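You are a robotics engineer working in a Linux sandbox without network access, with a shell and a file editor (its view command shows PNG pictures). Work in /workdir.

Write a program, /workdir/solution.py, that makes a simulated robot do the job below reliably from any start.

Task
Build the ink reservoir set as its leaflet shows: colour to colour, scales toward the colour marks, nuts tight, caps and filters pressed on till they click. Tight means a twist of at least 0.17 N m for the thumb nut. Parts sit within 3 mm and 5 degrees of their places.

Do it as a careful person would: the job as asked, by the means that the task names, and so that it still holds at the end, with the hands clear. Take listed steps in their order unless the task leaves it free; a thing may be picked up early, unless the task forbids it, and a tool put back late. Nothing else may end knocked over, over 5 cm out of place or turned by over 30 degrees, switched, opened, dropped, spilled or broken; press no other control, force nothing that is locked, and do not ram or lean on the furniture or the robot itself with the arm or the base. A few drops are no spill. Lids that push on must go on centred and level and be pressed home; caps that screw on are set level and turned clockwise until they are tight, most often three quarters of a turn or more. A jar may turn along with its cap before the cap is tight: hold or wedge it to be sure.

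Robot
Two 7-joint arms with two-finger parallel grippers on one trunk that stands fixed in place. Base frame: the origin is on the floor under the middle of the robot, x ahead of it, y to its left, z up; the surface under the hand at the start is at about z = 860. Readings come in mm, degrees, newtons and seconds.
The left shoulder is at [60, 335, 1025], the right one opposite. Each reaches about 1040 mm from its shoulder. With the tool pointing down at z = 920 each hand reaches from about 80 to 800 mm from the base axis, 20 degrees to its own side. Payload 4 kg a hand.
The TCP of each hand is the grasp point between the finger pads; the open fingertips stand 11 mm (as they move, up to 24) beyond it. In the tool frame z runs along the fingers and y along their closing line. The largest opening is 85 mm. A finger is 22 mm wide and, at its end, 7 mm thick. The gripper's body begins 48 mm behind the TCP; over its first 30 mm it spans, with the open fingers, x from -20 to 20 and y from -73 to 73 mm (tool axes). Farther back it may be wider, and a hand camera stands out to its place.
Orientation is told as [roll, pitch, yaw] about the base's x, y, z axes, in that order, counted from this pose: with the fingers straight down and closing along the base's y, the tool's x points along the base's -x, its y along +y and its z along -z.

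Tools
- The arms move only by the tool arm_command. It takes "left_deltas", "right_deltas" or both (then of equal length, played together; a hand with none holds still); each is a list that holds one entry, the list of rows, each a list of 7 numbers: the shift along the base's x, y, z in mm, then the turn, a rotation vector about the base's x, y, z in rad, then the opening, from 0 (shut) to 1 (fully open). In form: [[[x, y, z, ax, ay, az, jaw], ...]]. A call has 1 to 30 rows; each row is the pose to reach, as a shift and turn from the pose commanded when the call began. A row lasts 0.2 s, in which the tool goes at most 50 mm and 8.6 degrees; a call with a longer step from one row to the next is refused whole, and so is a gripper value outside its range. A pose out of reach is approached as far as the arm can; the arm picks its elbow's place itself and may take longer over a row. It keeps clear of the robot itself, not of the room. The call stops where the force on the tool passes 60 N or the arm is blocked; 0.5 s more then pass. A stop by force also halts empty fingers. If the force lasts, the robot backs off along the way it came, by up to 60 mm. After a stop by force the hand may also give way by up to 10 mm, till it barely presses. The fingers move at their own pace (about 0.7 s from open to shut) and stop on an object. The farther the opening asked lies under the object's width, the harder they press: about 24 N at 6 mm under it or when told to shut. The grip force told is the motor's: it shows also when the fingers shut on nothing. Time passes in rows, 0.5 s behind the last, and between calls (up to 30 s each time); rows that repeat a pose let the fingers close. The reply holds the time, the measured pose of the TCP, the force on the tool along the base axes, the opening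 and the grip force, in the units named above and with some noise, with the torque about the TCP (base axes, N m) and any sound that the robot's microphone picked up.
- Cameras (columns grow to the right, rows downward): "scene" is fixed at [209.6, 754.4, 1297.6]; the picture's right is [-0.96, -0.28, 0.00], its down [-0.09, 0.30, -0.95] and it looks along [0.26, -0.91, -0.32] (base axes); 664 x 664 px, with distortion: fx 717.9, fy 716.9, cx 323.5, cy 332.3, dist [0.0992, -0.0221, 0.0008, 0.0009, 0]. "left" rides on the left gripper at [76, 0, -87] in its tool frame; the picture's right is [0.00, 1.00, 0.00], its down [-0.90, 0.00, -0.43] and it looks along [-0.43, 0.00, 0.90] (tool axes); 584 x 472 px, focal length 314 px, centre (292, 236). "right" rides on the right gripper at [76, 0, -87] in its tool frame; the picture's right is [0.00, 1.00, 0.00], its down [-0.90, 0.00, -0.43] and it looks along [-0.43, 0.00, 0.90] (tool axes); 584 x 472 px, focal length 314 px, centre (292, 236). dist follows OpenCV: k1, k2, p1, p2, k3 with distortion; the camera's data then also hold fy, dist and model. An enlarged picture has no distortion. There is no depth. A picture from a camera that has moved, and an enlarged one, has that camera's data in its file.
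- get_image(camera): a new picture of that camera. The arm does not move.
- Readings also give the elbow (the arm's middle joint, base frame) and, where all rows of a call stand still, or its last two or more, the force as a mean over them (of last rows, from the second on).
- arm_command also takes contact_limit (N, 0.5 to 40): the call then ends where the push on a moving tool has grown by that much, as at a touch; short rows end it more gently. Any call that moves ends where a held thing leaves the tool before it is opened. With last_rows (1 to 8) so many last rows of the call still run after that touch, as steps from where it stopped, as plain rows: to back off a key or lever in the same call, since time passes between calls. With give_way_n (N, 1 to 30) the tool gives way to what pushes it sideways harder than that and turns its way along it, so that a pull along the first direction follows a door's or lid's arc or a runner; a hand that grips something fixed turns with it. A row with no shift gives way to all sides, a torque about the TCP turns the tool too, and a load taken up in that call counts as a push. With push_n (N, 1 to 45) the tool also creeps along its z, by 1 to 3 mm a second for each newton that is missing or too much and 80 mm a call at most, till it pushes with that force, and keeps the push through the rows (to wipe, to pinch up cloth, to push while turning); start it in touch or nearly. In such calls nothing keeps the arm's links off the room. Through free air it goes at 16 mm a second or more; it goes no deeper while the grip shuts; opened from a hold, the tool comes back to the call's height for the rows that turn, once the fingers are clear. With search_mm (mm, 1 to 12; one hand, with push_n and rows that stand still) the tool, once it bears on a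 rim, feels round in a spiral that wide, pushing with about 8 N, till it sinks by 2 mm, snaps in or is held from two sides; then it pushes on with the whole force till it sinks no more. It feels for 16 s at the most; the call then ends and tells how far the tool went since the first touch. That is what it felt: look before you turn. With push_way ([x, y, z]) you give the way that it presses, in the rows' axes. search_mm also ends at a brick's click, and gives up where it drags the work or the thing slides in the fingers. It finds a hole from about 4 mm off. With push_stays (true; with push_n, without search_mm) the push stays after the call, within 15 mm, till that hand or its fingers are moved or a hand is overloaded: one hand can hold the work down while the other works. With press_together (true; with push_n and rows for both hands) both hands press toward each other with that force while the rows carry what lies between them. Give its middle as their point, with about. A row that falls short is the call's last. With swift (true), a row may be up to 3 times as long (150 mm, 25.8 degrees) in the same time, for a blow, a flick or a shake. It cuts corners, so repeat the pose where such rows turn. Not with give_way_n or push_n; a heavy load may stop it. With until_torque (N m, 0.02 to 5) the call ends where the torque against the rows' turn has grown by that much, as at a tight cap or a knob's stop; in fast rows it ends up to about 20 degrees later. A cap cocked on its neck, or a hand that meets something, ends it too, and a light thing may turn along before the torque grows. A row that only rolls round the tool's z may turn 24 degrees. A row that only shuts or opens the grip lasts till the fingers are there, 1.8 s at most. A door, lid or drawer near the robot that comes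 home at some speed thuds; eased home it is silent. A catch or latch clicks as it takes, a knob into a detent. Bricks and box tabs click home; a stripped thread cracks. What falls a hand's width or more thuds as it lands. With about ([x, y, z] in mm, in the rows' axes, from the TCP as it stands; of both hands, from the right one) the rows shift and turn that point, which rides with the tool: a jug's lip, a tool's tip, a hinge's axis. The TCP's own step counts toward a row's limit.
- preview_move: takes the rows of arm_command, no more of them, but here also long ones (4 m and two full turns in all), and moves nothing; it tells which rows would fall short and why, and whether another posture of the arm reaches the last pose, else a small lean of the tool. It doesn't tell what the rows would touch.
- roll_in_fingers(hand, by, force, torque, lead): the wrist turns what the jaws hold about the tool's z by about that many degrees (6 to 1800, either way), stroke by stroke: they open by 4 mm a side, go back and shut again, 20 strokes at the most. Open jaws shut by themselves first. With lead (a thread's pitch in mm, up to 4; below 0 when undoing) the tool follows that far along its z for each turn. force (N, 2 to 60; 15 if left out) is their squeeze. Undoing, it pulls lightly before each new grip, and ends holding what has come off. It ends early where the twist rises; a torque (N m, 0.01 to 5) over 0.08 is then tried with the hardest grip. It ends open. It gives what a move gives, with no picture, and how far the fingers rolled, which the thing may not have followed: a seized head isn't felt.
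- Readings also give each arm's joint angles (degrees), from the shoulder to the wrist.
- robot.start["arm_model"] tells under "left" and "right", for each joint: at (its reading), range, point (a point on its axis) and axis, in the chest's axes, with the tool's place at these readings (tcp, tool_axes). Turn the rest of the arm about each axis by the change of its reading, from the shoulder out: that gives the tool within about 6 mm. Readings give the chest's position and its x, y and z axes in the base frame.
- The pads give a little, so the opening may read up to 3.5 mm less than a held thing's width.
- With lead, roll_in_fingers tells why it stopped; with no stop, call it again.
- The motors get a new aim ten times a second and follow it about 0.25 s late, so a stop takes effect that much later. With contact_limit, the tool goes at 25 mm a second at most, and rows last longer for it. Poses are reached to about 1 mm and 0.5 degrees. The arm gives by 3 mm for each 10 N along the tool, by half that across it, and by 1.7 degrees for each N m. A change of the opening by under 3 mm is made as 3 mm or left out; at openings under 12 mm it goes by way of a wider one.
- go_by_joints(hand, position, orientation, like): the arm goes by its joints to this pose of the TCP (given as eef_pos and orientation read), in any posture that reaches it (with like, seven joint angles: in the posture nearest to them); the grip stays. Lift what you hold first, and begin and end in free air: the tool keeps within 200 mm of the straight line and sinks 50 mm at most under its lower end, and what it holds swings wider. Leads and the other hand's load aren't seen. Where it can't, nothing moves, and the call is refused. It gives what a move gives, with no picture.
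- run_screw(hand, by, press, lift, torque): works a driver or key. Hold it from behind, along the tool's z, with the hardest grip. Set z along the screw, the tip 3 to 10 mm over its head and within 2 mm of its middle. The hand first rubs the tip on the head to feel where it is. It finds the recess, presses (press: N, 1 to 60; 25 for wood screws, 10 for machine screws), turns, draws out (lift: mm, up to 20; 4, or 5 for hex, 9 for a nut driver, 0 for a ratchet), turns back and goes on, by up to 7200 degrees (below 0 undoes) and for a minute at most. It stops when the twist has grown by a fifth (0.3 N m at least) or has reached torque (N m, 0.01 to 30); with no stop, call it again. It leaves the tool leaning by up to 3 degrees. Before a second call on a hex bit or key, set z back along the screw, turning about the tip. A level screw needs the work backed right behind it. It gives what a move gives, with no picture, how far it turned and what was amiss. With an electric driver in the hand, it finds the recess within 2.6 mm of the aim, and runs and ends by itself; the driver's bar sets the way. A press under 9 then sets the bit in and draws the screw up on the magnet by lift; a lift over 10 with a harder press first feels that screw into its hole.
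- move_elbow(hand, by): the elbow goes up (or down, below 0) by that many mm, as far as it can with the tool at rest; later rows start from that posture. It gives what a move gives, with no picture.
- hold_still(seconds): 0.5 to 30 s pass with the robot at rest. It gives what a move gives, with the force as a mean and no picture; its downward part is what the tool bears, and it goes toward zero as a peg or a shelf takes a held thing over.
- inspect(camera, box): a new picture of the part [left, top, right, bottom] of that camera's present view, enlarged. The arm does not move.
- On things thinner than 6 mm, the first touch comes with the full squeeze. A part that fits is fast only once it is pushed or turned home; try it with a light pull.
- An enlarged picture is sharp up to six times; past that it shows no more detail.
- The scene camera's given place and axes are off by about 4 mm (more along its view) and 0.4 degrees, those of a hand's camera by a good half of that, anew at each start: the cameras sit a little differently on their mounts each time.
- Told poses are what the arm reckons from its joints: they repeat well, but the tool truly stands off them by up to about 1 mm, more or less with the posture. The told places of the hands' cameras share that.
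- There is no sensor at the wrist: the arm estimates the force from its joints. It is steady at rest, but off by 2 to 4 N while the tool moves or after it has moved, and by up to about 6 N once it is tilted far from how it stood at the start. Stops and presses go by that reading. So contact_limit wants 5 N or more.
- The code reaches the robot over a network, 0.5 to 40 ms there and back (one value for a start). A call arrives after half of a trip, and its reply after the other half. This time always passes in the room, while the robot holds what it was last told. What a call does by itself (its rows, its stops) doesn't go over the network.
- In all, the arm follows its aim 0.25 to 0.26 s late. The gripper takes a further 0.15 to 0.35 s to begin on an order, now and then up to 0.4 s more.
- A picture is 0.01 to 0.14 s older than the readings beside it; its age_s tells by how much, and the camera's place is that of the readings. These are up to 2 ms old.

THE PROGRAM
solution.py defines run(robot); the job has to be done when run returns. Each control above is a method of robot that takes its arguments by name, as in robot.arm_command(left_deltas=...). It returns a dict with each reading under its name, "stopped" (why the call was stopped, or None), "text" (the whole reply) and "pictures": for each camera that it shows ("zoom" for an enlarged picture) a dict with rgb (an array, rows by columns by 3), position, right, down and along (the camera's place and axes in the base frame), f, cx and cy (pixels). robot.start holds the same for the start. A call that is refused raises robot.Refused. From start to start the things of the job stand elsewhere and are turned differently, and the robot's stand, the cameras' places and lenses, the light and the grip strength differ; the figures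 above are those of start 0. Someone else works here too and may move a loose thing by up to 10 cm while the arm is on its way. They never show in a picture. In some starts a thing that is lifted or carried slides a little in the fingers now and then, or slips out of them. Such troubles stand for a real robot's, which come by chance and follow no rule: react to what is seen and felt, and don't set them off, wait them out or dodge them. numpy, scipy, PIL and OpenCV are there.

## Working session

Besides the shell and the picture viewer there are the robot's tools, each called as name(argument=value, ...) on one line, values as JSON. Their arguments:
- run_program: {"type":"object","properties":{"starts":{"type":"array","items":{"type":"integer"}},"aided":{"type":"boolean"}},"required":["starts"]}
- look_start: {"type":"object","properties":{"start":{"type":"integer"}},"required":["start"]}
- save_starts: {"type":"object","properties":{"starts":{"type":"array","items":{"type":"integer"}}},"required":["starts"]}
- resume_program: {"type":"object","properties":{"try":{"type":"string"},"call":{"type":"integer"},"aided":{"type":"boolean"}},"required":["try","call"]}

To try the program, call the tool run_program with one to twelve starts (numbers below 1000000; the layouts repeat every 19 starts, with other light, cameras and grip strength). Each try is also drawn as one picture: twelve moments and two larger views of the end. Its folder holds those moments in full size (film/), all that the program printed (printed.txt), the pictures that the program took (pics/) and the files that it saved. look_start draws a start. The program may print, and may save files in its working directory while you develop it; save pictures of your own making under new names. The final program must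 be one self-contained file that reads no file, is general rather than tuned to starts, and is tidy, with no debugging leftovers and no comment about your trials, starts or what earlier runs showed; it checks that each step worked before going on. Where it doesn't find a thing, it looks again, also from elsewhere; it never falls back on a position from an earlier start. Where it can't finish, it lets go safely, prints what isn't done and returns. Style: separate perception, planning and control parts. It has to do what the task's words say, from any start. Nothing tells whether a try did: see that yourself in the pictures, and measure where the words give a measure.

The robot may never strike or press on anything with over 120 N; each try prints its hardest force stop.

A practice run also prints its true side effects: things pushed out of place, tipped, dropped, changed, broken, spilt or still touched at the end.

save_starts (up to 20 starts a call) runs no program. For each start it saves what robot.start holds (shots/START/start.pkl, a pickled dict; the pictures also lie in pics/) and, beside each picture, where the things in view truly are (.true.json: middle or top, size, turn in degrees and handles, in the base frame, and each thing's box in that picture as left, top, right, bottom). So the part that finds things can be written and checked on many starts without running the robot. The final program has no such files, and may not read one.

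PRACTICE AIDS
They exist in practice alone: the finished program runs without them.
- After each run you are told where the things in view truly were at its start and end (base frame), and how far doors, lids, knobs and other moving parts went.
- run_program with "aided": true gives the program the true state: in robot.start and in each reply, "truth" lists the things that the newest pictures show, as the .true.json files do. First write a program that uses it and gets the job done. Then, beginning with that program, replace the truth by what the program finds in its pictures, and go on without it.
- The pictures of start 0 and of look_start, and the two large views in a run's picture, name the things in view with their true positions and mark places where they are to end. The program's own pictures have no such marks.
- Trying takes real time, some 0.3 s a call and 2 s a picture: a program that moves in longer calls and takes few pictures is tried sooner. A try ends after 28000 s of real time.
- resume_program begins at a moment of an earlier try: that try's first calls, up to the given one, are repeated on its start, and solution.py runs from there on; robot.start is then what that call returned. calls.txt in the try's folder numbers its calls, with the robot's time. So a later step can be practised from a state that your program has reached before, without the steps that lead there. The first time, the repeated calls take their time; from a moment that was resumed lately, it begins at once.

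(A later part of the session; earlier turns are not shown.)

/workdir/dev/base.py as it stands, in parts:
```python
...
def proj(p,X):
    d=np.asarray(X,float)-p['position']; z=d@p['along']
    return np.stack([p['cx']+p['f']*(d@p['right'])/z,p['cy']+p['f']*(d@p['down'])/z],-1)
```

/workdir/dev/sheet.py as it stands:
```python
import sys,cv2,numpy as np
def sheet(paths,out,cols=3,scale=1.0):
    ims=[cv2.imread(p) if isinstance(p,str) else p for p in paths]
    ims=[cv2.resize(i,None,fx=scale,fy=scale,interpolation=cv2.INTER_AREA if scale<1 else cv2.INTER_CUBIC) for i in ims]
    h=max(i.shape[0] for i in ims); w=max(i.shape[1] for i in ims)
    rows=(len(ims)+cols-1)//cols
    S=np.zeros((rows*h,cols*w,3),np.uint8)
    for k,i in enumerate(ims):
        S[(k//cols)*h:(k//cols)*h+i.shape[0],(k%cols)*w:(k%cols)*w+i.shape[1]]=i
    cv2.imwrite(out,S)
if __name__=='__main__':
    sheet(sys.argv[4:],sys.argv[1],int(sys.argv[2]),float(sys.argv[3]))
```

View /tmp/a.png

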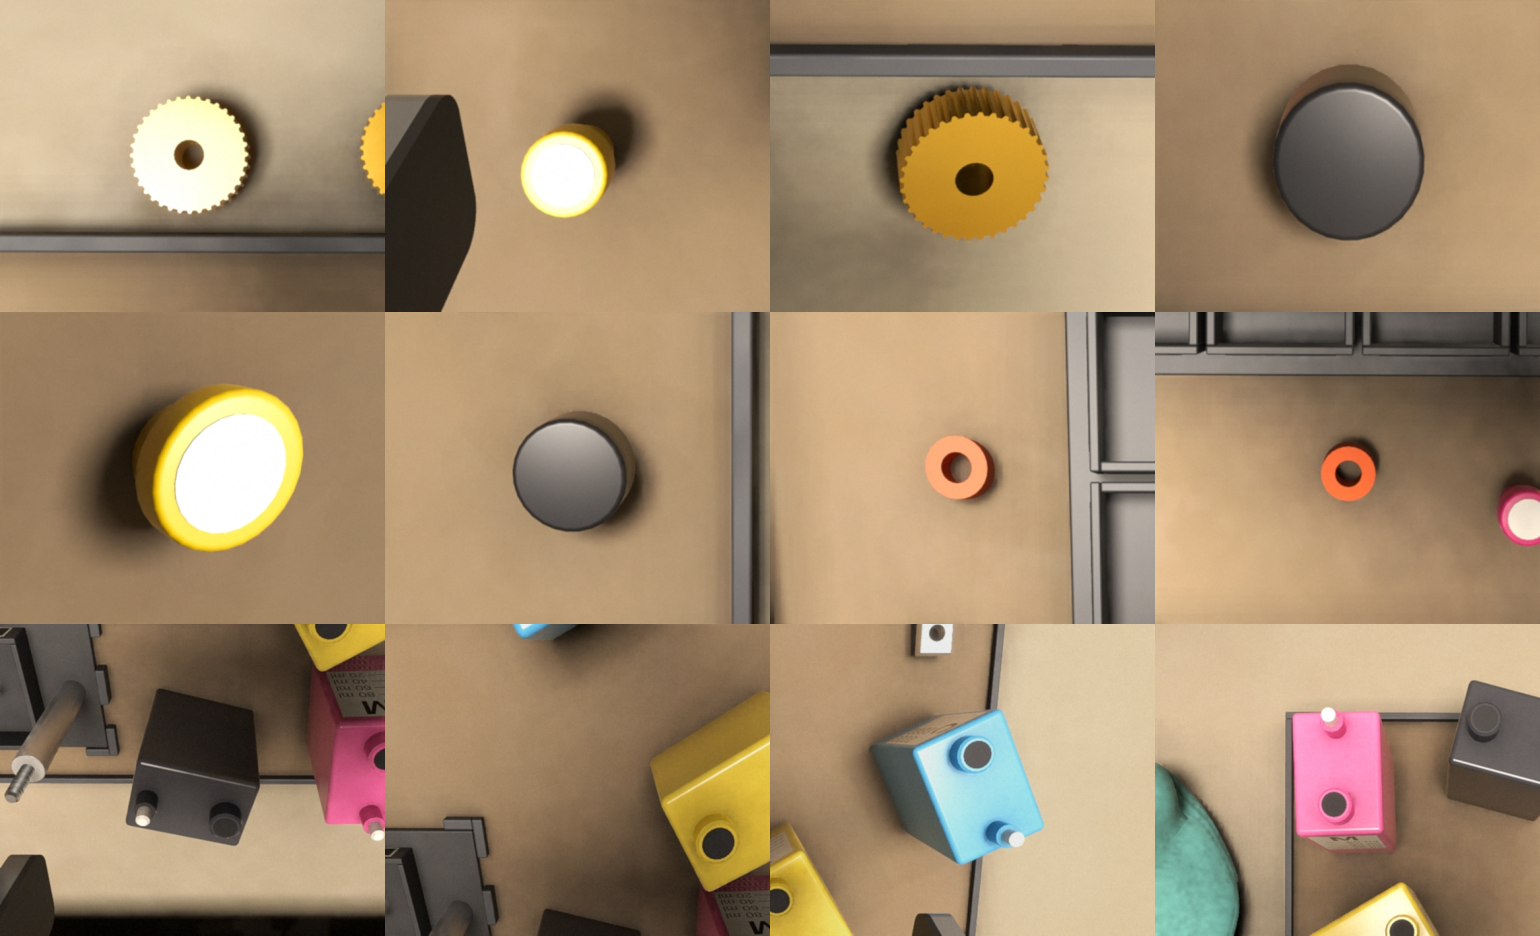

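```bash
cd /workdir; cat > dev/colstat.py <<'E'
import pickle,json,numpy as np,cv2,collections,sys
sys.path.insert(0,'dev'); from base import proj
S=collections.defaultdict(list)
for s in range(19):
    st=pickle.load(open(f'shots/{s}/start.pkl','rb'))
    for cam in('left','right'):
        p=st['pictures'][cam]; im=p['rgb'].astype(float)
        T=json.load(open(f'shots/{s}/pics/000_{cam}.true.json'))['things']
        def samp(X):
            u=np.round(proj(p,X)).astype(int)
            if 2<u[0]<580 and 2<u[1]<285: return im[u[1],u[0]]
        off={2:(50,-50),13:(50,-50),12:(50,-100),16:(100,-50)}.get(s,(0,0)); o=np.array([*off,0])
        def med(P):
            c=[samp(np.array(x)+o) for x in P]; c=[x for x in c if x is not None]
            return np.median(c,0) if c else None
        for n,P in dict(table=[(360,y,860) for y in range(-300,250,20)],tray=[(500,y,866) for y in range(-300,250,20)],carrier=[(568,y,871) for y in range(-150,50,10)]).items():
            c=med(P)
            if c is not None: S[n].append(c)
        for t in T:
            X=np.array(t['centre']); n=t['name']
            if 'holder' in n or 'board' in n or 'shirt' in n: continue
            X[2]=t['foot_top_z'][1]
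            if 'reservoir' in n: X[2]-=16
            r={'seal':6.5,'nut':8,'filter':8,'cap':4}.get(n.split()[-1],3)
            c=[samp(X+[r*np.cos(a),r*np.sin(a),0]) for a in np.arange(8)*np.pi/4]
            if any(x is None for x in c): continue
            S[n].append(np.median(c,0))
for n,c in sorted(S.items()):
    c=np.array(c); h=cv2.cvtColor((c[None]/255).astype(np.float32),cv2.COLOR_RGB2HSV)[0]
    if 'pink' in n: h[:,0]=(h[:,0]+180)%360+180
    print('%-18s'%n,len(c),'H',np.percentile(h[:,0],[2,15,50,85,98]).round(),'S',np.percentile(h[:,1],[2,15,50,85,98]).round(2),'V',np.percentile(h[:,2],[2,50,98]).round(2))
E
python3 dev/colstat.py
```

```text
black filler cap   18 H [  5.  17.  27.  36. 263.] S [0.02 0.07 0.15 0.21 0.25] V [0.12 0.24 0.36]
black reservoir    1 H [21. 21. 21. 21. 21.] S [0.21 0.21 0.21 0.21 0.21] V [0.27 0.27 0.27]
black vent filter  23 H [26. 28. 32. 35. 38.] S [0.13 0.25 0.32 0.38 0.41] V [0.28 0.54 0.66]
blue filler cap    18 H [199. 202. 204. 206. 208.] S [0.54 0.63 0.73 0.8  0.82] V [0.65 0.9  1.  ]
blue reservoir     13 H [197. 199. 200. 203. 204.] S [0.5  0.55 0.57 0.62 0.62] V [0.49 0.75 0.99]
blue vent filter   2 H [214. 215. 216. 218. 219.] S [0.22 0.22 0.22 0.22 0.22] V [0.76 0.77 0.78]
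carrier            12 H [12. 23. 27. 33. 44.] S [0.09 0.11 0.15 0.25 0.26] V [0.22 0.27 0.37]
pink filler cap    9 H [334. 337. 340. 343. 345.] S [0.52 0.66 0.7  0.76 0.77] V [0.69 0.99 1.  ]
pink reservoir     1 H [341. 341. 341. 341. 341.] S [0.55 0.55 0.55 0.55 0.55] V [1. 1. 1.]
port seal          66 H [16. 17. 19. 24. 36.] S [0.51 0.57 0.7  0.77 0.81] V [0.48 0.77 1.  ]
strap bar          38 H [  8.  23.  30.  47. 192.] S [0.   0.03 0.12 0.17 0.22] V [0.69 0.87 1.  ]
table              37 H [30. 32. 35. 38. 45.] S [0.18 0.23 0.29 0.32 0.38] V [0.62 0.76 0.94]
thumb nut          23 H [36. 36. 38. 41. 51.] S [0.5  0.71 0.79 0.81 0.86] V [0.36 0.61 0.97]
tray               35 H [26. 28. 31. 35. 39.] S [0.31 0.35 0.4  0.45 0.49] V [0.47 0.61 0.72]
yellow filler cap  9 H [44. 47. 49. 51. 52.] S [0.73 0.75 0.8  0.94 0.99] V [0.81 0.94 1.  ]
yellow reservoir   14 H [46. 48. 53. 56. 60.] S [0.41 0.53 0.63 0.74 0.74] V [0.79 1.   1.  ]
```

```bash
mkdir -p /workdir/src; cd /workdir; cat > src/10_geometry.py <<'E'
# ======================================================================================
# Geometry (millimetres and degrees; a pose is a 4 x 4 matrix)
# ======================================================================================

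UP = np.array([0.0, 0.0, 1.0])


def frame(place=(0, 0, 0), yaw=0.0, roll=0.0, pitch=0.0):
    pose = np.eye(4)
    pose[:3, :3] = Rotation.from_euler("ZXY", [yaw, roll, pitch], degrees=True).as_matrix()
    pose[:3, 3] = place
    return pose


def nudge(step):
    """The pose of a shift (first three numbers) and a rotation vector in degrees."""
    pose = np.eye(4)
    pose[:3, :3] = Rotation.from_rotvec(step[3:], degrees=True).as_matrix()
    pose[:3, 3] = step[:3]
    return pose


def moved(pose, points):
    return np.asarray(points, float) @ pose[:3, :3].T + pose[:3, 3]


def shifted(pose, shift):
    return frame(shift) @ pose


def unit(vectors):
    return vectors / np.maximum(np.linalg.norm(vectors, axis=-1, keepdims=True), 1e-9)


def angle_between(a, b):
    return np.degrees(np.arccos(np.clip(np.dot(unit(a), unit(b)), -1, 1)))


def wrapped(degrees):
    return (degrees + 180) % 360 - 180


def heading(vector):
    return np.degrees(np.arctan2(vector[1], vector[0]))


def lean(pose):
    return angle_between(pose[:3, 2], UP)


def steps(length, spacing):
    """Evenly spread values between -1 and 1, `spacing` apart on a line of that length."""
    count = max(int(round(length / spacing)), 1)
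    return (np.arange(count) + 0.5) * 2 / count - 1


Solid = namedtuple("Solid", "pose half round paint")


def box(x, y, z, paint=None):
    span = np.array([x, y, z], float)
    return Solid(frame(span.mean(1)), np.ptp(span, axis=1) / 2, False, paint)


def cylinder(diameter, z, paint=None, at=(0, 0)):
    half = np.array([diameter / 2, diameter / 2, (z[1] - z[0]) / 2])
    return Solid(frame([*at, (z[0] + z[1]) / 2]), half, True, paint)


def disc(diameter, z, paint=None, at=(0, 0)):
    """A hole or a patch on a face."""
    return cylinder(diameter, (z - 0.05, z + 0.05), paint, at)


class Shape:
    """A union of boxes and cylinders."""

    def __init__(self, solids=()):
        self.solids = list(solids)
        self.poses = np.array([s.pose for s in self.solids]).reshape(-1, 4, 4)
        self.half = np.array([s.half for s in self.solids]).reshape(-1, 3)
        self.round = np.array([s.round for s in self.solids], bool)

    def __add__(self, other):
        return Shape(self.solids + other.solids)

    def at(self, pose):
        return Shape(s._replace(pose=pose @ s.pose) for s in self.solids)

    def only(self, keep):
        return Shape(s for s, kept in zip(self.solids, keep) if kept)

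    def near(self, points, reach):
        """The solids that come within `reach` of any of the points."""
        return self.only(self._distances(np.reshape(points, (-1, 3))).min(1) < reach)

    def _local(self, points):
        return (points[None] - self.poses[:, None, :3, 3]) @ self.poses[:, :3, :3]

    def _distances(self, points):
        local = self._local(points)
        x, y, z = np.moveaxis(np.abs(local) - self.half[:, None], -1, 0)
        is_round = self.round[:, None]
        radial = np.hypot(local[..., 0], local[..., 1]) - self.half[:, :1]
        x, y = np.where(is_round, radial, x), np.where(is_round, -1e3, y)
        outside = np.sqrt(np.maximum(x, 0) ** 2 + np.maximum(y, 0) ** 2 + np.maximum(z, 0) ** 2)
        return outside + np.minimum(np.maximum(np.maximum(x, y), z), 0)

    def distance(self, points):
        """Signed distance of each point from the shape."""
        return self._distances(points).min(0, initial=1e3)

    def hides(self, points, eye, grow=0.0):
        """For each point, whether the shape stands between it and the eye."""
        half = np.maximum(self.half + grow, 0.01)[:, None]
        start = self._local(points) / half
        way = self._local(eye[None]) / half - start
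        way = np.where(np.abs(way) < 1e-9, 1e-9, way)
        enter = (-np.sign(way) - start) / way
        leave = (np.sign(way) - start) / way
        a = way[..., 0] ** 2 + way[..., 1] ** 2
        b = (start[..., 0] * way[..., 0] + start[..., 1] * way[..., 1]) / a
        square = b ** 2 - (start[..., 0] ** 2 + start[..., 1] ** 2 - 1) / a
        root = np.sign(square) * np.sqrt(np.abs(square))
        is_round = self.round[:, None]
        first = np.where(is_round, -b - root, np.maximum(enter[..., 0], enter[..., 1]))
        last = np.where(is_round, -b + root, np.minimum(leave[..., 0], leave[..., 1]))
        first, last = np.maximum(first, enter[..., 2]), np.minimum(last, leave[..., 2])
        return ((first < last) & (last > 0) & (first < 1)).any(0)

    def outline(self, eye, spacing):
        """Points on the edges and silhouettes that face the eye, and their directions."""
        points, tangents = [], []
        for solid, seen_from in zip(self.solids, self._local(eye[None])[:, 0]):
            edges = _cylinder_edges if solid.round else _box_edges
            for where, way in edges(solid.half, seen_from / solid.half, spacing):
                points.append(moved(solid.pose, where * solid.half))
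                tangents.append((np.broadcast_to(way, where.shape) * solid.half) @ solid.pose[:3, :3].T)
        return np.concatenate(points), unit(np.concatenate(tangents))

    def skin(self, spacing):
        """Points all over the faces, their outward normals and their paints."""
        points, normals, paints = [], [], []
        for solid in self.solids:
            for where, out in (_cylinder_faces if solid.round else _box_faces)(solid.half, spacing):
                points.append(moved(solid.pose, where * solid.half))
                normals.append(np.broadcast_to(out, where.shape) @ solid.pose[:3, :3].T)
                paints += [solid.paint] * len(where)
        return np.concatenate(points), np.concatenate(normals), np.array(paints, object)

    def corners(self):
        """For each solid, points whose hull is the solid."""
        cube = np.array(list(product((-1, 1), repeat=3)))
        drum = np.concatenate([_circle(16, -1), _circle(16, 1)])
        return [moved(s.pose, (drum if s.round else cube) * s.half) for s in self.solids]


def _circle(count, z):
    angles = np.arange(count) * 2 * np.pi / count
    return np.stack([np.cos(angles), np.sin(angles), np.full(count, float(z))], 1)


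def _box_edges(half, eye, spacing):
    for along in range(3):
        a, b = (along + 1) % 3, (along + 2) % 3
        for side_a, side_b in product((-1, 1), repeat=2):
            if side_a * eye[a] > 1 or side_b * eye[b] > 1:
                run = steps(2 * half[along], spacing)
                where = np.empty((len(run), 3))
                where[:, along], where[:, a], where[:, b] = run, side_a, side_b
                yield where, np.eye(3)[along]


def _cylinder_edges(half, eye, spacing):
    thin = half[2] < 0.1
    for end in (np.sign(eye[2]),) if thin else (-1, 1):
        rim = _circle(max(int(2 * np.pi * half[0] / spacing), 12), end)
        rim = rim[(end * eye[2] > 1) | (rim[:, :2] @ eye[:2] > 1)]
        yield rim, np.cross(UP, rim)
    if not thin and np.hypot(*eye[:2]) > 1:
        for side in (-1, 1):
            angle = np.arctan2(eye[1], eye[0]) + side * np.arccos(1 / np.hypot(*eye[:2]))
            run = steps(2 * half[2], spacing / max(np.hypot(*unit(eye * half)[:2]), 0.05))
            yield np.outer(run, UP) + [np.cos(angle), np.sin(angle), 0], UP


def _box_faces(half, spacing):
    for axis, side in product(range(3), (-1, 1)):
        runs = [[side] if i == axis else steps(2 * half[i], spacing) for i in range(3)]
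        yield np.stack(np.meshgrid(*runs), -1).reshape(-1, 3), side * np.eye(3)[axis]


def _cylinder_faces(half, spacing):
    for end in (-1, 1):
        for radius in (steps(half[0], spacing) + 1) / 2:
            count = max(int(2 * np.pi * radius * half[0] / spacing), 3)
            yield _circle(count, end) * [radius, radius, 1], end * UP
    if half[2] > 0.1:
        for z in steps(2 * half[2], spacing):
            ring = _circle(max(int(2 * np.pi * half[0] / spacing), 6), z)
            yield ring, ring * [1, 1, 0]
E
cat > src/00_head.py <<'E'
"""Builds the ink reservoir set: seals, reservoirs, strap bar, nuts, caps, filters."""

from collections import namedtuple
from dataclasses import dataclass
from functools import lru_cache
from itertools import product

import cv2
import numpy as np
from numpy.lib.stride_tricks import sliding_window_view
from scipy.ndimage import binary_fill_holes
from scipy.optimize import least_squares, linear_sum_assignment
from scipy.spatial.transform import Rotation

E
cat > dev/ortho.py <<'E'
import sys,pickle,numpy as np,cv2; sys.path.insert(0,'dev')
from base import proj
from sheet import sheet
def ortho(p,x0,x1,y0,y1,z,s=6,grid=5):
    ys,xs=np.meshgrid(np.arange(y1,y0,-1/s),np.arange(x1,x0,-1/s))
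    u=proj(p,np.stack([xs,ys,np.full_like(xs,z)],-1)).astype(np.float32)-.5
    return cv2.remap(p['rgb'][:,:,::-1],u[...,0],u[...,1],cv2.INTER_CUBIC)
E
python3 - <<'E'
import pickle,numpy as np
L=pickle.load(open('/workdir/runs/015_start0/log.pkl','rb'))
for i in (0,1,2,6,7): 
    p=L[i]['pic']; print(L[i]['box'],p['f'],p['cx'],p['cy'],p['rgb'].shape,p['position'],p['right'],p['down'],p['along'],p.keys())
print(L[7]['r']['right_eef_pos'],L[7]['r']['right_orientation'])
E
```

```text
[60, 230, 260, 392] 915.1 676.6 17.5 (472, 584, 3) [ 356.6  156.  1212.4] [-6.0e-04  1.0e+00 -2.8e-03] [0.9028 0.0016 0.43  ] [ 0.43   -0.0023 -0.9028] dict_keys(['position', 'right', 'down', 'along', 'f', 'cx', 'cy', 'age_s', 'rgb'])
[324, 230, 524, 392] 915.1 -92.6 17.5 (472, 584, 3) [ 356.6  155.9 1212.4] [-4.0e-04  1.0e+00 -2.8e-03] [0.9028 0.0015 0.4299] [ 0.4299 -0.0023 -0.9028] dict_keys(['position', 'right', 'down', 'along', 'f', 'cx', 'cy', 'age_s', 'rgb'])
None 314.1 292.0 236.0 (472, 584, 3) [ 356.6  155.9 1212.4] [-3.0e-04  1.0e+00 -2.8e-03] [0.9028 0.0014 0.4299] [ 0.4299 -0.0024 -0.9028] dict_keys(['position', 'right', 'down', 'along', 'f', 'cx', 'cy', 'age_s', 'rgb'])
None 314.1 292.0 236.0 (472, 584, 3) [ 510.   -49.7 1102.8] [-2.6e-03  1.0e+00  1.0e-04] [0.8138 0.002  0.5812] [ 0.5812  0.0016 -0.8138] dict_keys(['position', 'right', 'down', 'along', 'f', 'cx', 'cy', 'age_s', 'rgb'])
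[np.float64(377.07214397391385), np.float64(111.5171759131645), np.float64(525.5467202451002), np.float64(231.5171759131645)] 1231.0 -333.2 486.8 (472, 584, 3) [ 510.   -49.7 1102.8] [-2.6e-03  1.0e+00  1.0e-04] [0.8138 0.002  0.5812] [ 0.5812  0.0016 -0.8138] dict_keys(['position', 'right', 'down', 'along', 'f', 'cx', 'cy', 'age_s', 'rgb'])
[600.2, -49.7, 1029.8] [0.1, -10.0, 0.1]
```

```bash
cd /workdir; cat > src/20_kit.py <<'E'
# ======================================================================================
# The set's parts and the robot's hand
# ======================================================================================

INKS = ("black", "blue", "pink", "yellow")

# The carrier's frame lies on the floor of its bays, in their middle, with the colour marks
# toward -x. Each part's frame lies in the middle of its foot, with z up.
BAYS = (75.0, 25.0, -25.0, -75.0)
POSTS = ((4.0, 116.0), (4.0, -116.0))
SHOULDER, STUD_TIP, BAR_TOP = 72.0, 92.0, 80.0
NECK, VENT = (-16.0, 0.0), (20.5, 0.0)
TRAY_FLOOR, TABLE_TOP = -5.0, -11.0


@lru_cache(None)
def carrier_shape():
    solids = [box((-37, 37), (-128, 128), (TRAY_FLOOR, 0), "black")]
    for y in BAYS:
        solids.append(cylinder(7.5, (0, 9), None, (0, y)))
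        for side in (-1, 1):
            solids.append(box(side * np.array([28.75, 31.25]), (y - 23.25, y + 23.25), (0, 16), "black"))
            solids.append(box((-28.75, 28.75), y + side * np.array([20.75, 23.25]), (0, 16), "black"))
    for post in POSTS:
        solids += [cylinder(14, (0, SHOULDER), None, post), cylinder(6, (SHOULDER, STUD_TIP), None, post)]
    return Shape(solids)


def seal_shape(_):
    return Shape([cylinder(17.6, (0, 10), "orange"), disc(8, 10), disc(8, 0)])


def reservoir_shape(ink):
    return Shape([box((-28, 28), (-20, 20), (0, 72), ink),
                  cylinder(16, (72, 81), ink, NECK), disc(13, 81, "black", NECK),
                  cylinder(11, (72, 81), ink, VENT), cylinder(7, (81, 88), "white", VENT)])


def bar_shape(_):
    return Shape([box((-8, 8), (-126, 126), (0, 8), "white")] + [disc(7, 8, None, (0, y)) for _, y in POSTS])


def nut_shape(_):
    return Shape([cylinder(23.6, (0, 14), "brass"), disc(6, 14), disc(6, 0)])


def cap_shape(ink):
    return Shape([cylinder(21, (0, 14), ink), disc(16, 0)])


def filter_shape(ink):
    return Shape([cylinder(18, (11, 20), ink), cylinder(12, (0, 11), ink), disc(13.5, 20, "white")])

E
cat > src/30_vision.py <<'E'
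# ======================================================================================
# Perception: pictures, and shapes fitted to them
# ======================================================================================

class View:
    """A picture with its camera (pose: x to the right, y down, z along the view)."""

    def __init__(self, image, camera, focal, centre, hand):
        self.image, self.camera, self.focal, self.centre = image, camera, focal, np.asarray(centre, float)
        self.hand = hand
        self.eye = camera[:3, 3]
        self.size = np.array(image.shape[1::-1])

    def local(self, points):
        return (np.asarray(points, float) - self.eye) @ self.camera[:3, :3]

    def project(self, points):
        local = self.local(points)
        return local[..., :2] / np.maximum(local[..., 2:], 1.0) * self.focal + self.centre

    def scale(self, points):
        """Pixels to the millimetre at these points."""
        return self.focal / np.maximum(self.local(points)[..., 2], 1.0)

    def contains(self, points, border=2):
        pixels = self.project(points)
        return ((pixels >= border) & (pixels < self.size - 1 - border)).all(-1)

    def on_level(self, pixel, z):
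        """The point at height z that shows at this pixel."""
        ray = self.camera[:3, :3] @ [*((np.asarray(pixel) - self.centre) / self.focal), 1]
        return self.eye + ray * (z - self.eye[2]) / min(ray[2], -0.05)

    def sample(self, pixels):
        flat = np.asarray(pixels, np.float32).reshape(len(pixels), -1, 2)
        values = cv2.remap(self.image, flat, None, cv2.INTER_LINEAR, borderMode=cv2.BORDER_REPLICATE)
        return values.reshape(*np.shape(pixels)[:-1], 3)

    def reduced(self, point, grain):
        """The same view with pixels no finer than `grain` millimetres at the point."""
        factor = min(1 / (grain * self.scale(point)), 1.0)
        image = cv2.resize(self.image, None, fx=factor, fy=factor, interpolation=cv2.INTER_AREA)
        return View(image, self.camera, self.focal * factor, (self.centre + 0.5) * factor - 0.5, self.hand)

    def shows(self, points, shape, others):
        """Which of these points on the shape are hidden neither by itself nor by anything else."""
        start = points + 0.7 * unit(self.eye - points)
        seen = self.contains(points) & ~self.hand.hides(start, self.eye, 1.0)
        seen[seen] &= ~(shape + others).hides(start[seen], self.eye, -0.15)
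        return seen

    def outline(self, shape, others, spacing):
        """The shape's visible edge points, their pixels and the edges' normals in the picture."""
        points, tangents = shape.outline(self.eye, spacing)
        seen = self.shows(points, shape, others)
        points, tangents = points[seen], tangents[seen]
        pixels = self.project(points)
        return points, pixels, unit((self.project(points + tangents) - pixels)[:, ::-1] * [1, -1])

    def silhouette(self, shape, margin=0.0):
        mask = np.zeros(self.image.shape[:2], np.uint8)
        for corners in shape.corners():
            if self.local(corners)[:, 2].min() > 5:
                hull = cv2.convexHull(np.round(self.project(corners)).astype(np.int32))
                cv2.fillConvexPoly(mask, hull, 1)
                cv2.polylines(mask, [hull], True, 1, max(int(2 * margin * self.scale(corners.mean(0))), 1))
        return mask > 0


Matches = namedtuple("Matches", "view points targets normals weights misses")


def match_edges(view, shape, others, reach, spacing):
    """Pairs the shape's outline with the strongest picture edges within `reach` millimetres."""
    points, pixels, normals = view.outline(shape, others, spacing)
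    if len(points) == 0:
        return Matches(view, points, pixels, normals, np.zeros(0), np.zeros(0))
    scale = view.scale(points)
    reach = max(reach * np.median(scale), 2.0)
    offsets = np.arange(-np.ceil(reach) - 2, np.ceil(reach) + 2.5)
    line = pixels[:, None] + offsets[:, None] * normals[:, None]
    along = normals[:, None, ::-1] * [1, -1]
    profile = sum(view.sample(line + side * along) for side in (-1.2, 0, 1.2)) / 3
    slope = np.linalg.norm(profile[:, 2:] - profile[:, :-2], axis=-1)
    before, here, after = slope[:, :-2], slope[:, 1:-1], slope[:, 2:]
    contrast = here / (profile[:, 2:-2].mean(-1) + 40)
    strength = contrast ** 2 / (contrast ** 2 + 0.08 ** 2) * ((here >= before) & (here > after))
    best = np.argmax(strength * contrast ** 0.25 * np.exp(-(offsets[2:-2] / reach) ** 2), 1)
    at = np.arange(len(best)), best
    offset = offsets[2:-2][best] + np.clip(
        (after[at] - before[at]) / np.maximum(4 * here[at] - 2 * before[at] - 2 * after[at], 1e-6), -0.5, 0.5)
    return Matches(view, points, pixels + offset[:, None] * normals, normals, strength[at], offset / scale)


Fit = namedtuple("Fit", "pose support matches")


def fit_shape(views, shape, pose, freedom, others=Shape(), axes=None, reaches=(2, 1.4, 1, 0.7, 0.5, 0.5)):
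    """Moves the shape until its outline lies on the pictures' edges.

    `freedom` is how far it may be off: three shifts and three turns along `axes`
    (the base's if left out). The support is the share of the outline that found an edge.
    """
    axes = np.eye(3) if axes is None else axes
    freedom = np.asarray(freedom, float)
    spacing = max(shape.half.max() / 25, 1.0)
    total = np.zeros(6)
    for reach in reaches:
        placed = shape.at(pose)
        pivot = placed.poses[0, :3, 3]
        found = [match_edges(view, placed, others, reach, spacing) for view in views]
        slopes, misses, weights = [], [], []
        for match in found:
            view = match.view
            rays = (match.targets - view.centre) / view.focal
            across = np.c_[match.normals, -(match.normals * rays).sum(1)] @ view.camera[:3, :3].T
            slopes.append(np.c_[across @ axes, np.radians(np.cross(match.points - pivot, across) @ axes)])
            misses.append(match.misses)
            weights.append(match.weights)
        slopes, misses, weights = np.concatenate(slopes) * freedom, np.concatenate(misses), np.concatenate(weights)
        if len(misses) < 8:
            return Fit(pose, 0.0, found)
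        step = np.zeros(6)
        for _ in range(4):
            trust = weights / (1 + ((misses - slopes @ step) / (0.4 * reach)) ** 2) / 0.4 ** 2
            step = np.linalg.solve(slopes.T * trust @ slopes + np.eye(6), slopes.T * trust @ misses - total)
        total += step
        step = (step * freedom).reshape(2, 3) @ axes.T
        pose = frame(pivot) @ nudge(step.ravel()) @ frame(-pivot) @ pose
    tolerance = 0.35 + 0.5 / np.mean([view.scale(pivot) for view in views])
    return Fit(pose, float(np.mean(weights * np.exp(-(misses / tolerance) ** 2))), found)


def calibrate_mount(fits):
    """The camera's error on its mount, and the carrier's pose, from fits of the carrier in several views."""
    start = fits[0].pose
    spread = np.array([2.5, 2.5, 2.5, 0.3, 0.3, 0.3, 10, 10, 10, 0.1, 0.1, 3])

    def misses(guess):
        mount, pose = nudge(guess[:6] * spread[:6]), start @ nudge(guess[6:] * spread[6:])
        parts = [guess]
        for fit in fits:
            for view, points, targets, normals, weights, _ in fit.matches:
                local = moved(np.linalg.inv(view.camera @ mount) @ pose @ np.linalg.inv(fit.pose), points)
                seen = view.local(points)
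                error = (local[:, :2] - seen[:, :2] / seen[:, 2:] * local[:, 2:]) * normals
                parts.append(error.sum(1) * np.sqrt(weights / max(weights.sum(), 20)) / 0.1)
        return np.concatenate(parts)

    best = least_squares(misses, np.zeros(12)).x * spread
    return nudge(best[:6]), start @ nudge(best[6:])

E
cat > dev/lib.py <<'E'
import glob,pickle,sys,numpy as np,cv2
sys.path.insert(0,'/workdir/dev')
from sheet import sheet
def load(upto='99'):
    src=''.join(open(f).read()+'\n' for f in sorted(glob.glob('/workdir/src/*.py')) if f.split('/')[-1][:2]<=upto)
    open('/tmp/sol_mod.py','w').write(src); sys.path.insert(0,'/tmp'); import sol_mod; return sol_mod
def mkview(S,p,mount=np.eye(4),hand=None):
    cam=np.eye(4); cam[:3,:3]=S.Rotation.from_matrix(np.stack([p['right'],p['down'],p['along']],1)).as_matrix(); cam[:3,3]=p['position']
    return S.View(cv2.GaussianBlur(p['rgb'].astype(np.float32),(0,0),0.7),cam@mount,p['f'],(p['cx']-.5,p['cy']-.5),hand or S.Shape())
def draw(S,view,shape,others=None,im=None,col=(0,255,0),spacing=1.):
    if im is None: im=np.clip(view.image[:,:,::-1],0,255).astype(np.uint8).copy()
    _,px,_=view.outline(shape,others or S.Shape(),spacing)
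    for u in px: cv2.circle(im,tuple(np.round(u*16).astype(int)),12,col,-1,cv2.LINE_AA,4)
    return im
E
cat > dev/m1.py <<'E'
from lib import *
S=load('30'); L=pickle.load(open('/workdir/runs/015_start0/log.pkl','rb'))
C=S.carrier_shape(); P0=S.frame((604,-50,871))
groups=[range(7,13),range(20,26),range(33,39)]
mount=np.eye(4)
for it in range(2):
    fits=[]
    for g in groups:
        V=[mkview(S,L[i]['pic'],mount) for i in g]
        best=max((S.fit_shape(V,C,S.shifted(P0,(dx,dy,0)),(3,3,3,.3,.3,.5)) for dx in ((-2,0,2) if it==0 else (0,)) for dy in ((-2,0,2) if it==0 else (0,))),key=lambda f:f.support)
        print(best.support,best.pose[:3,3].round(2),S.heading(best.pose[:3,0])); fits.append(best)
    m,P0=S.calibrate_mount(fits); mount=mount@m
    print(mount[:3,3].round(2),S.Rotation.from_matrix(mount[:3,:3]).as_rotvec(degrees=True).round(2),P0[:3,3].round(2))
pickle.dump((mount,P0,[f.pose for f in fits]),open('/tmp/m1.pkl','wb'))
sheet([draw(S,fits[k].matches[j].view,C.at(fits[k].pose)) for k,j in ((0,0),(0,1),(1,1),(2,0))],'/tmp/a.png',2,1.0)
E
cd dev; time python3 m1.py
```

```text
0.6278475513632794 [602.53 -49.87 874.63] -0.11995840980825506
0.6349404521804544 [604.03 -50.92 874.67] -0.16768704666261713
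0.6368178734591968 [602.79 -51.29 874.56] -0.1992706754896675
[-0.24 -0.6   2.01] [-0.01 -0.07 -0.21] [603.29 -50.67 872.59]
0.6276489541784075 [603.24 -50.63 872.67] 0.007336095183765453
0.6351549736275164 [603.28 -50.72 872.58] 0.02371894508767547
0.6372694553644467 [603.33 -50.64 872.57] 0.008546998140070153
[-0.24 -0.64  1.88] [-0.03 -0.06 -0.34] [603.24 -50.71 872.74]
real	0m11.794s
user	0m11.825s
sys	0m0.256s
```

View /tmp/a.png

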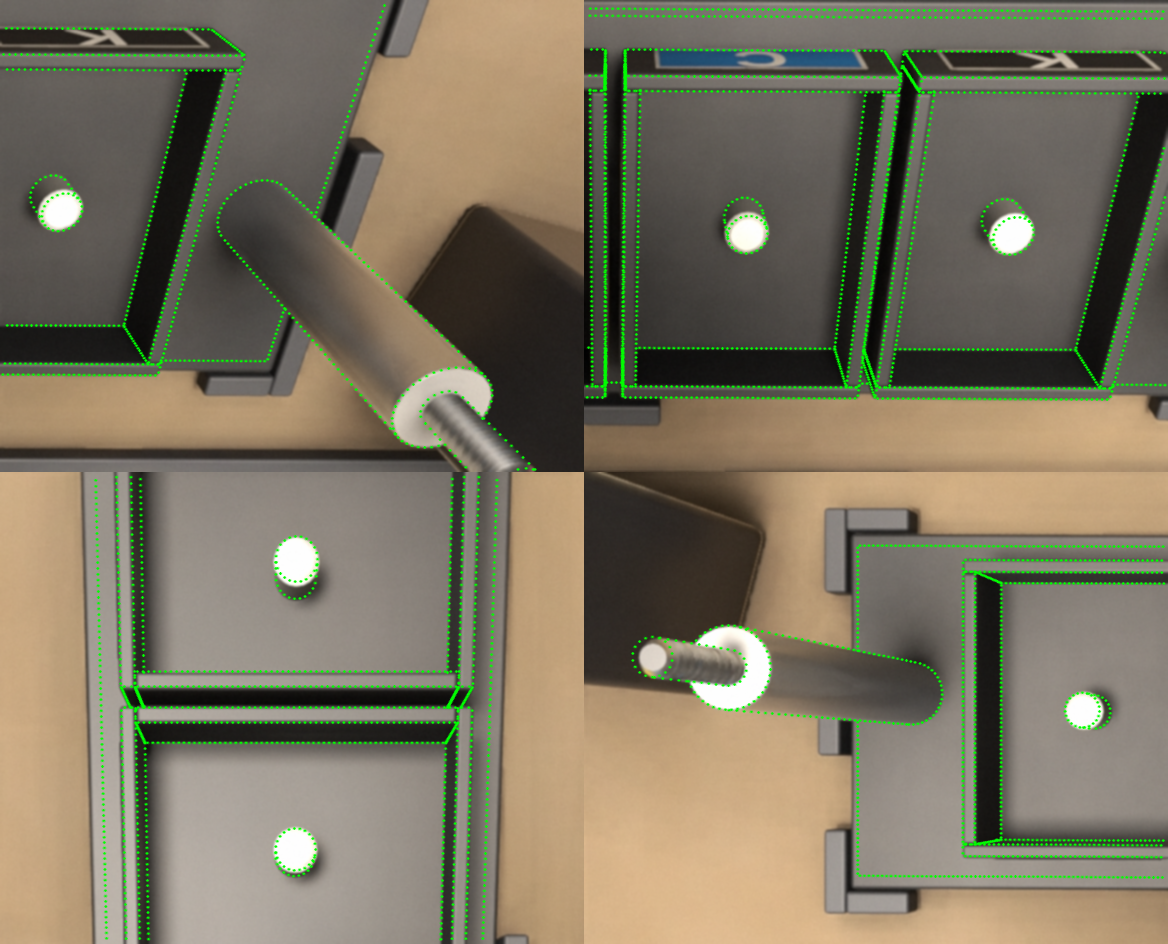

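```bash
cd /workdir; cat > dev/dims.py <<'E'
from lib import *
from scipy.optimize import least_squares
S=load('30'); L=pickle.load(open('/workdir/runs/015_start0/log.pkl','rb'))
box,cyl,disc,Shape=S.box,S.cylinder,S.disc,S.Shape
def refine(build,d0,insts,mount,fitmount=False,reaches=(2,1.5,1,.7,.5,.4),zfix=True):
    # insts: list of (pose, [[pic indices] per station])
    names=list(d0); d=np.array([d0[n] for n in names],float); poses=[p for p,_ in insts]
    stn=[[np.zeros(3) for _ in g] for _,g in insts]
    for reach in reaches:
        sh=build(**dict(zip(names,d))); obs=[]
        for i,(_,groups) in enumerate(insts):
            for j,g in enumerate(groups):
                P=S.shifted(poses[i],stn[i][j])
                for k in g:
                    v=mkview(S,L[k]['pic'],mount); m=S.match_edges(v,sh.at(P),Shape(),reach,1.0)
                    if len(m.points)==0: continue
                    X=S.moved(np.linalg.inv(P),m.points); idx=np.abs(sh._distances(X)).argmin(0)
                    u=sh._local(X)[idx,np.arange(len(X))]/sh.half[idx]
                    obs.append((i,j,m,idx,u))
        nd=len(d); ni=len(insts); ns=[len(g) for _,g in insts]; off=np.cumsum([0]+ns)
        def res(x):
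            s=build(**dict(zip(names,d+x[:nd]))); M=S.nudge(x[nd:nd+6]*fitmount); out=[x[:nd]*.3,x[nd:nd+6]*[.3,.3,.3,3,3,3]]
            pp=x[nd+6:nd+6+3*ni].reshape(-1,3); ss=x[nd+6+3*ni:].reshape(-1,3); out+=[pp.ravel()*.01,(ss+np.concatenate(stn)).ravel()*10]
            for i,j,m,idx,u in obs:
                X=np.einsum('nij,nj->ni',s.poses[idx,:3,:3],u*s.half[idx])+s.poses[idx,:3,3]
                P=S.shifted(poses[i]@S.frame((*pp[i,:2],0),pp[i,2]),stn[i][j]+ss[off[i]+j])
                l=S.moved(np.linalg.inv(m.view.camera@M)@P,X); r=(m.targets-m.view.centre)/m.view.focal
                e=((l[:,:2]-r*l[:,2:])*m.normals).sum(1)
                out.append(np.arctan(e/(.4*reach))*.4*reach*np.sqrt(m.weights)/.2)
            return np.concatenate(out)
        x=least_squares(res,np.zeros(nd+6+3*ni+3*off[-1]),max_nfev=4,diff_step=None).x
        d=d+x[:nd]; mount=mount@S.nudge(x[nd:nd+6]*fitmount); pp=x[nd+6:nd+6+3*ni].reshape(-1,3); ss=x[nd+6+3*ni:].reshape(-1,3)
        for i in range(ni):
            poses[i]=poses[i]@S.frame((*pp[i,:2],0),pp[i,2]); stn[i]=[stn[i][j]+ss[off[i]+j] for j in range(ns[i])]
    print({n:round(v,2) for n,v in zip(names,d.tolist())})
    for p,s in zip(poses,stn): print('  pose',p[:3,3].round(2),round(S.heading(p[:3,0]),2),np.round(s,2).tolist())
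    if fitmount: print('  mount',mount[:3,3].round(2),S.Rotation.from_matrix(mount[:3,:3]).as_rotvec(degrees=True).round(2))
    return dict(zip(names,d)),poses,mount,stn
def carrier(bx,by,ix,iy,t,h,sd,sh,px,py,pd,ph,td,th):
    s=[box((-bx,bx),(-by,by),(-5,0))]
    for y in S.BAYS:
        s.append(cyl(sd,(0,sh),None,(0,y)))
        for k in(-1,1):
            s.append(box(k*np.array([ix,ix+t]),(y-iy-t,y+iy+t),(0,h))); s.append(box((-ix,ix),y+k*np.array([iy,iy+t]),(0,h)))
    for k in(-1,1): s+=[cyl(pd,(0,ph),None,(px,k*py)),cyl(td,(ph,th),None,(px,k*py))]
    return Shape(s)
def res(l,w,h,nx,nd,nh,dd,vx,vd,vh,wd,wh):
    return Shape([box((-l,l),(-w,w),(0,h)),cyl(nd,(h,nh),None,(nx,0)),disc(dd,nh,None,(nx,0)),cyl(vd,(h,vh),None,(vx,0)),cyl(wd,(vh,wh),None,(vx,0))])
if __name__=='__main__':
    mount,P0,_=pickle.load(open('/tmp/m1.pkl','rb')); mount=mount@S.frame((.7,0,1.6)[::1]); mount=pickle.load(open('/tmp/m1.pkl','rb'))[0]@S.frame((0,-.7,1.55)); P0[2,3]=871
    d,ps,mount,_=refine(carrier,dict(bx=39.5,by=129,ix=29,iy=21,t=2.5,h=16,sd=7.5,sh=8,px=4,py=116,pd=14,ph=72,td=6,th=91),[(P0,[range(7,13),range(20,26),range(33,39)])],mount,True)
    pickle.dump(mount,open('/tmp/mountR.pkl','wb'))
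    refine(lambda d,h,o:Shape([cyl(d,(0,h)),disc(o,h)]),dict(d=23.6,h=14,o=6),[(S.frame((688,-263,860)),[[46],[51],[56]])],mount)
    refine(lambda d,h:Shape([cyl(d,(0,h))]),dict(d=21,h=14),[(S.frame((637,-291,866)),[[47],[52],[57]]),(S.frame((508,-181,866)),[[18],[31],[44]])],mount)
    refine(lambda d,h,n,s,o:Shape([cyl(d,(n,h)),cyl(s,(0,n)),disc(o,h)]),dict(d=18,h=20,n=11,s=12,o=13.5),[(S.frame((620,-237,866)),[[48],[53],[58]]),(S.frame((520,-105,866)),[[17],[30],[43]])],mount)
    refine(lambda d,h,o:Shape([cyl(d,(0,h)),disc(o,h)]),dict(d=17.6,h=10,o=8),[(S.frame((532,-47,866)),[[16],[29],[42]])],mount)
E
cd dev; time python3 dims.py
```

```text
{'bx': 39.91, 'by': 129.53, 'ix': 29.11, 'iy': 21.13, 't': 2.18, 'h': 15.6, 'sd': 8.12, 'sh': 8.19, 'px': 4.1, 'py': 116.06, 'pd': 13.8, 'ph': 72.54, 'td': 5.97, 'th': 91.28}
  pose [603.49 -50.58 871.  ] 0.06 [[0.1, 0.02, 0.27], [-0.18, 0.15, -0.04], [0.08, -0.16, -0.16]]
  mount [ 0.01 -0.89  2.89] [ 0.   -0.1  -0.25]
{'d': 24.58, 'h': 14.29, 'o': 6.5}
  pose [ 687.55 -263.06  860.  ] -24.42 [[0.01, -0.01, 0.01], [0.02, -0.22, 0.01], [-0.04, 0.23, 0.0]]
{'d': 20.83, 'h': 13.73}
  pose [ 636.31 -291.21  866.  ] -6.14 [[0.15, 0.12, -0.03], [0.19, -0.26, 0.02], [-0.35, 0.14, -0.11]]
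  pose [ 507.51 -181.91  866.  ] 9.79 [[0.14, -0.09, 0.06], [-0.16, 0.1, 0.0], [0.02, -0.01, 0.0]]
{'d': 17.71, 'h': 19.92, 'n': 11.29, 's': 12.42, 'o': 13.21}
  pose [ 619.32 -237.47  866.  ] -1.19 [[0.01, 0.29, 0.06], [0.06, -0.11, -0.02], [-0.07, -0.18, -0.08]]
  pose [ 519.47 -105.71  866.  ] 14.07 [[0.11, 0.03, 0.01], [-0.09, 0.08, 0.02], [-0.02, -0.1, 0.02]]
{'d': 18.16, 'h': 9.78, 'o': 8.86}
  pose [531.46 -47.6  866.  ] -3.79 [[0.15, 0.03, 0.01], [-0.19, 0.04, 0.05], [0.03, -0.07, -0.0]]
real	0m8.502s
user	0m13.137s
sys	0m0.419s
```

```bash
cd /workdir/dev; cat > m2.py <<'E'
from dims import *
mount=np.eye(4)
G=[range(65,72),range(72,79),range(79,86)]
R=[((633,133),165),((459,139),26),((616,215),-88),((536,199),31)]
insts=[(S.frame((*p,866),y+90),[[g[0]+1+k] for g in G]) for k,(p,y) in enumerate(R)]
d0=dict(l=28,w=20,h=72,nx=-16,nd=16,nh=81,dd=13,vx=20.5,vd=11,vh=81,wd=7,wh=88)
d,ps,mount,_=refine(res,d0,insts,mount,True,reaches=(4,3,3,2,1.5,1,.7,.5))
ims=[draw(S,mkview(S,L[i]['pic'],mount),res(**d).at(ps[k])) for i,k in((66,0),(74,1),(82,2))]
def tray(x0,x1,y0,y1,t,h):
    return Shape([box((x0,x0+t),(y0,y1),(0,h)),box((x1-t,x1),(y0,y1),(0,h)),box((x0,x1),(y0,y0+t),(0,h)),box((x0,x1),(y1-t,y1),(0,h))])
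mR=pickle.load(open('/tmp/mountR.pkl','rb'))
d,ps,_,_=refine(tray,dict(x0=-128,x1=128,y0=-298,y1=298,t=4,h=10),[(S.frame((546,-50,860)),[[6,11,12],[19],[32],[45,46,49],[50,52,54],[55,56,59],[60,61]])],mR,reaches=(8,6,4,3,2,1,1))
ims+=[draw(S,mkview(S,L[i]['pic'],mR),tray(**d).at(ps[0]),spacing=5) for i in (60,49)]
def bar(w,l,h,o,y,rx,ry,rw):
    return Shape([box((-w,w),(-l,l),(0,h)),disc(o,h,None,(0,y)),disc(o,h,None,(0,-y)),box((-rx,rx),(ry-rw,ry+rw),(-8,0)),box((-rx,rx),(-ry-rw,-ry+rw),(-8,0))])
d,ps,_,_=refine(bar,dict(w=8,l=126,h=8,o=7,y=116,rx=14,ry=70,rw=4),[(S.frame((461,-50,874)),[[26,27,28],[32,39,40,41]])],mR,reaches=(5,4,3,2,1,.7))
ims+=[draw(S,mkview(S,L[i]['pic'],mR),bar(**d).at(ps[0])) for i in (39,)]
sheet(ims,'/tmp/a.png',3,.8)
E
python3 m2.py
```

```text
{'l': 27.56, 'w': 19.53, 'h': 70.98, 'nx': -16.61, 'nd': 13.36, 'nh': 78.48, 'dd': 13.28, 'vx': 20.08, 'vd': 9.6, 'vh': 80.48, 'wd': 6.05, 'wh': 86.83}
  pose [633.09 133.66 866.  ] -104.51 [[0.57, 0.52, 0.28], [-0.09, -0.58, -0.02], [-0.48, 0.06, -0.34]]
  pose [457.97 139.71 866.  ] 115.76 [[-0.4, 0.04, -0.0], [0.28, -0.17, -0.05], [0.12, 0.13, -0.07]]
  pose [615.37 215.77 866.  ] 2.53 [[0.11, -0.01, -0.0], [-0.05, 0.02, -0.08], [-0.06, -0.01, 0.04]]
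  pose [535.07 199.84 866.  ] 120.4 [[-0.03, 0.11, 0.11], [0.17, -0.27, 0.14], [-0.13, 0.16, 0.03]]
  mount [ 1.91 -1.69 -0.03] [ 0.07 -0.28 -0.1 ]
{'x0': -125.13, 'x1': 124.44, 'y0': -317.54, 'y1': 323.41, 't': 0.04, 'h': 9.97}
  pose [545.06 -37.36 860.  ] 0.08 [[0.78, 0.0, 0.45], [0.4, 0.01, 0.3], [0.69, 0.0, -0.19], [0.75, 0.21, -0.0], [-0.37, 0.5, -0.22], [-2.6, -1.35, -0.49], [0.34, 0.63, 0.92]]
{'w': 7.81, 'l': 125.19, 'h': 7.9, 'o': 7.85, 'y': 115.95, 'rx': 14.62, 'ry': 70.0, 'rw': 3.69}
  pose [460.44 -50.71 874.  ] -0.02 [[-0.13, 0.08, -0.04], [0.13, -0.08, 0.06]]
```

View /tmp/a.png

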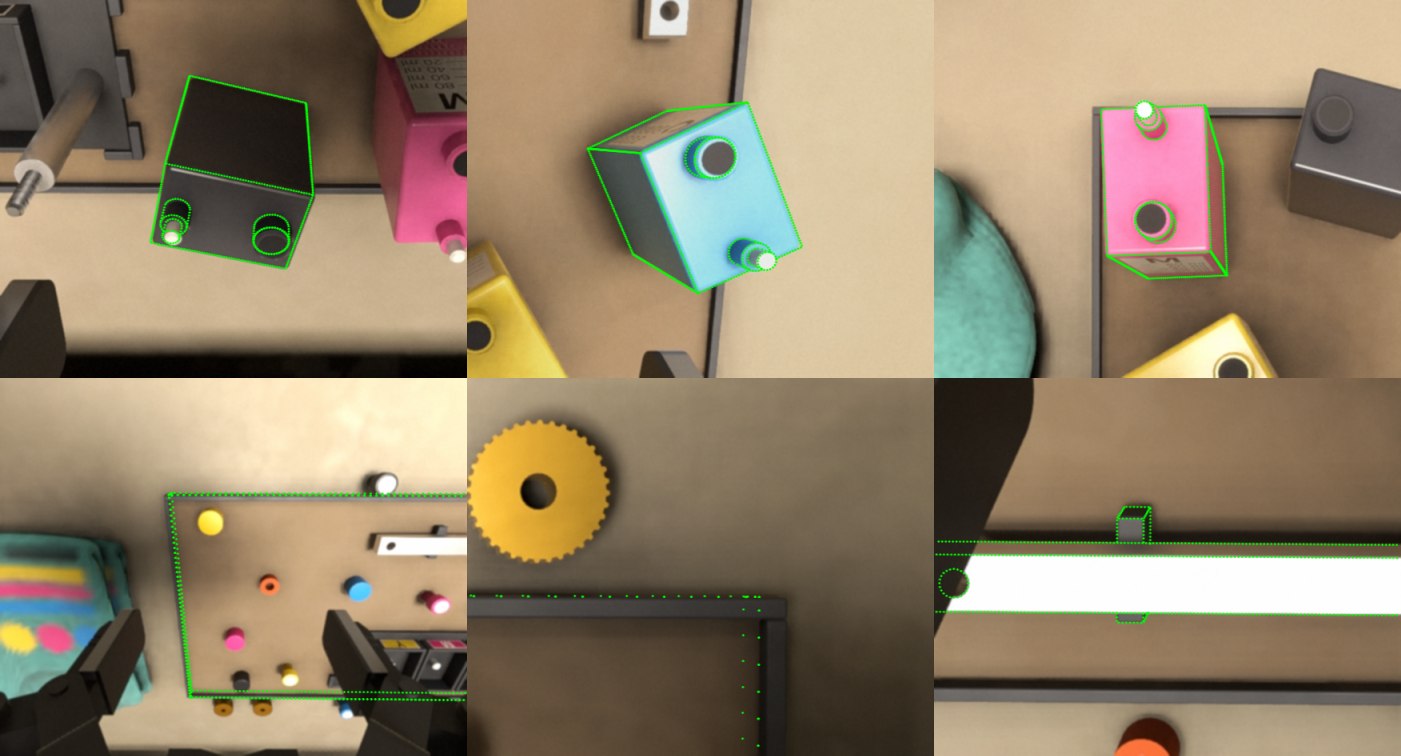

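```bash
cd /workdir/dev; grep -h -o '"name": "\(brown job board\|reservoir holder\)[^}]*}' ../shots/*/pics/*.true.json | cut -c1-170 | sort | uniq -c | sort -rn | head -5; cat > m3.py <<'E'
from dims import *
mR=pickle.load(open('/tmp/mountR.pkl','rb'))
mL=S.nudge([1.91,-1.69,-.03,.07,-.28,-.1])
def tray(x,y,h,t=4):
    return Shape([box((-x,-x+t),(-y,y),(0,h)),box((x-t,x),(-y,y),(0,h)),box((-x,x),(-y,-y+t),(0,h)),box((-x,x),(y-t,y),(0,h))])
d,ps,_,_=refine(tray,dict(x=129,y=309,h=10,t=4),[(S.frame((545.5,-50.5,860)),[[6,11,12],[19],[32],[45,46,49],[50,52,54],[55,56,59],[60,61]])],mR,reaches=(2,1.5,1,1))
ims=[draw(S,mkview(S,L[i]['pic'],mR),tray(**d).at(ps[0]),spacing=3) for i in (61,)]
ims+=[draw(S,mkview(S,L[i]['pic'],mL),tray(**d).at(ps[0]),spacing=3) for i in (84,)]
def stops(h,t,a,b,c):
    s=[]
    for j in(-1,1):
        s.append(box((-c,c),j*np.array([130.5,130.5+t]),(-5,h)))
        for k in(-1,1):
            s+=[box(k*np.array([40.5,40.5+t]),j*np.array([a,130.5]),(-5,h)),box(k*np.array([b,40.5+t]),j*np.array([130.5,130.5+t]),(-5,h))]
    return Shape(s)
d,ps,_,_=refine(stops,dict(h=4,t=4,a=117,b=27,c=8),[(S.frame((603.5,-50.6,871)),[[7,10],[23],[33,36]])],mR,reaches=(3,2,1.5,1,.5))
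ims+=[draw(S,mkview(S,L[i]['pic'],mR),stops(**d).at(ps[0])) for i in (7,)]
sheet(ims,'/tmp/a.png',3,.7)
# ledge: front top edge in two views
for i in (2,5): 
    p=L[i]['pic']; v=mkview(S,p); col=p['rgb'][:,292].astype(int); ys=[y for y in range(380,472) if col[y,0]-col[y,2]>90]; print(ys[:1],v.eye,[v.on_level((292,ys[0]),z).round() for z in (900,950,1000)])
E
python3 m3.py
```

```text
{'x': 129.78, 'y': 328.14, 'h': 10.02, 't': 4.83}
  pose [544.93 -31.96 860.  ] 0.1 [[0.48, 0.0, 0.31], [0.02, 0.01, -0.16], [0.39, 0.0, -0.7], [0.36, 0.43, 0.02], [-0.83, -0.59, 0.2], [0.68, -0.51, 0.33], [-1.09, 0.66, 0.1]]
{'h': 1.33, 't': 4.74, 'a': 116.68, 'b': 26.73, 'c': 9.84}
  pose [603.43 -50.76 871.  ] 0.09 [[0.15, -0.02, 0.19], [-0.23, 0.14, -0.01], [0.08, -0.11, 0.09]]
[424] [ 356.6  155.9 1212.4] [array([827., 156., 900.]), array([752., 156., 950.]), array([ 677.,  156., 1000.])]
[421] [ 337.  -202.  1231.5] [array([ 830., -202.,  900.]), array([ 756., -202.,  950.]), array([ 682., -202., 1000.])]
```

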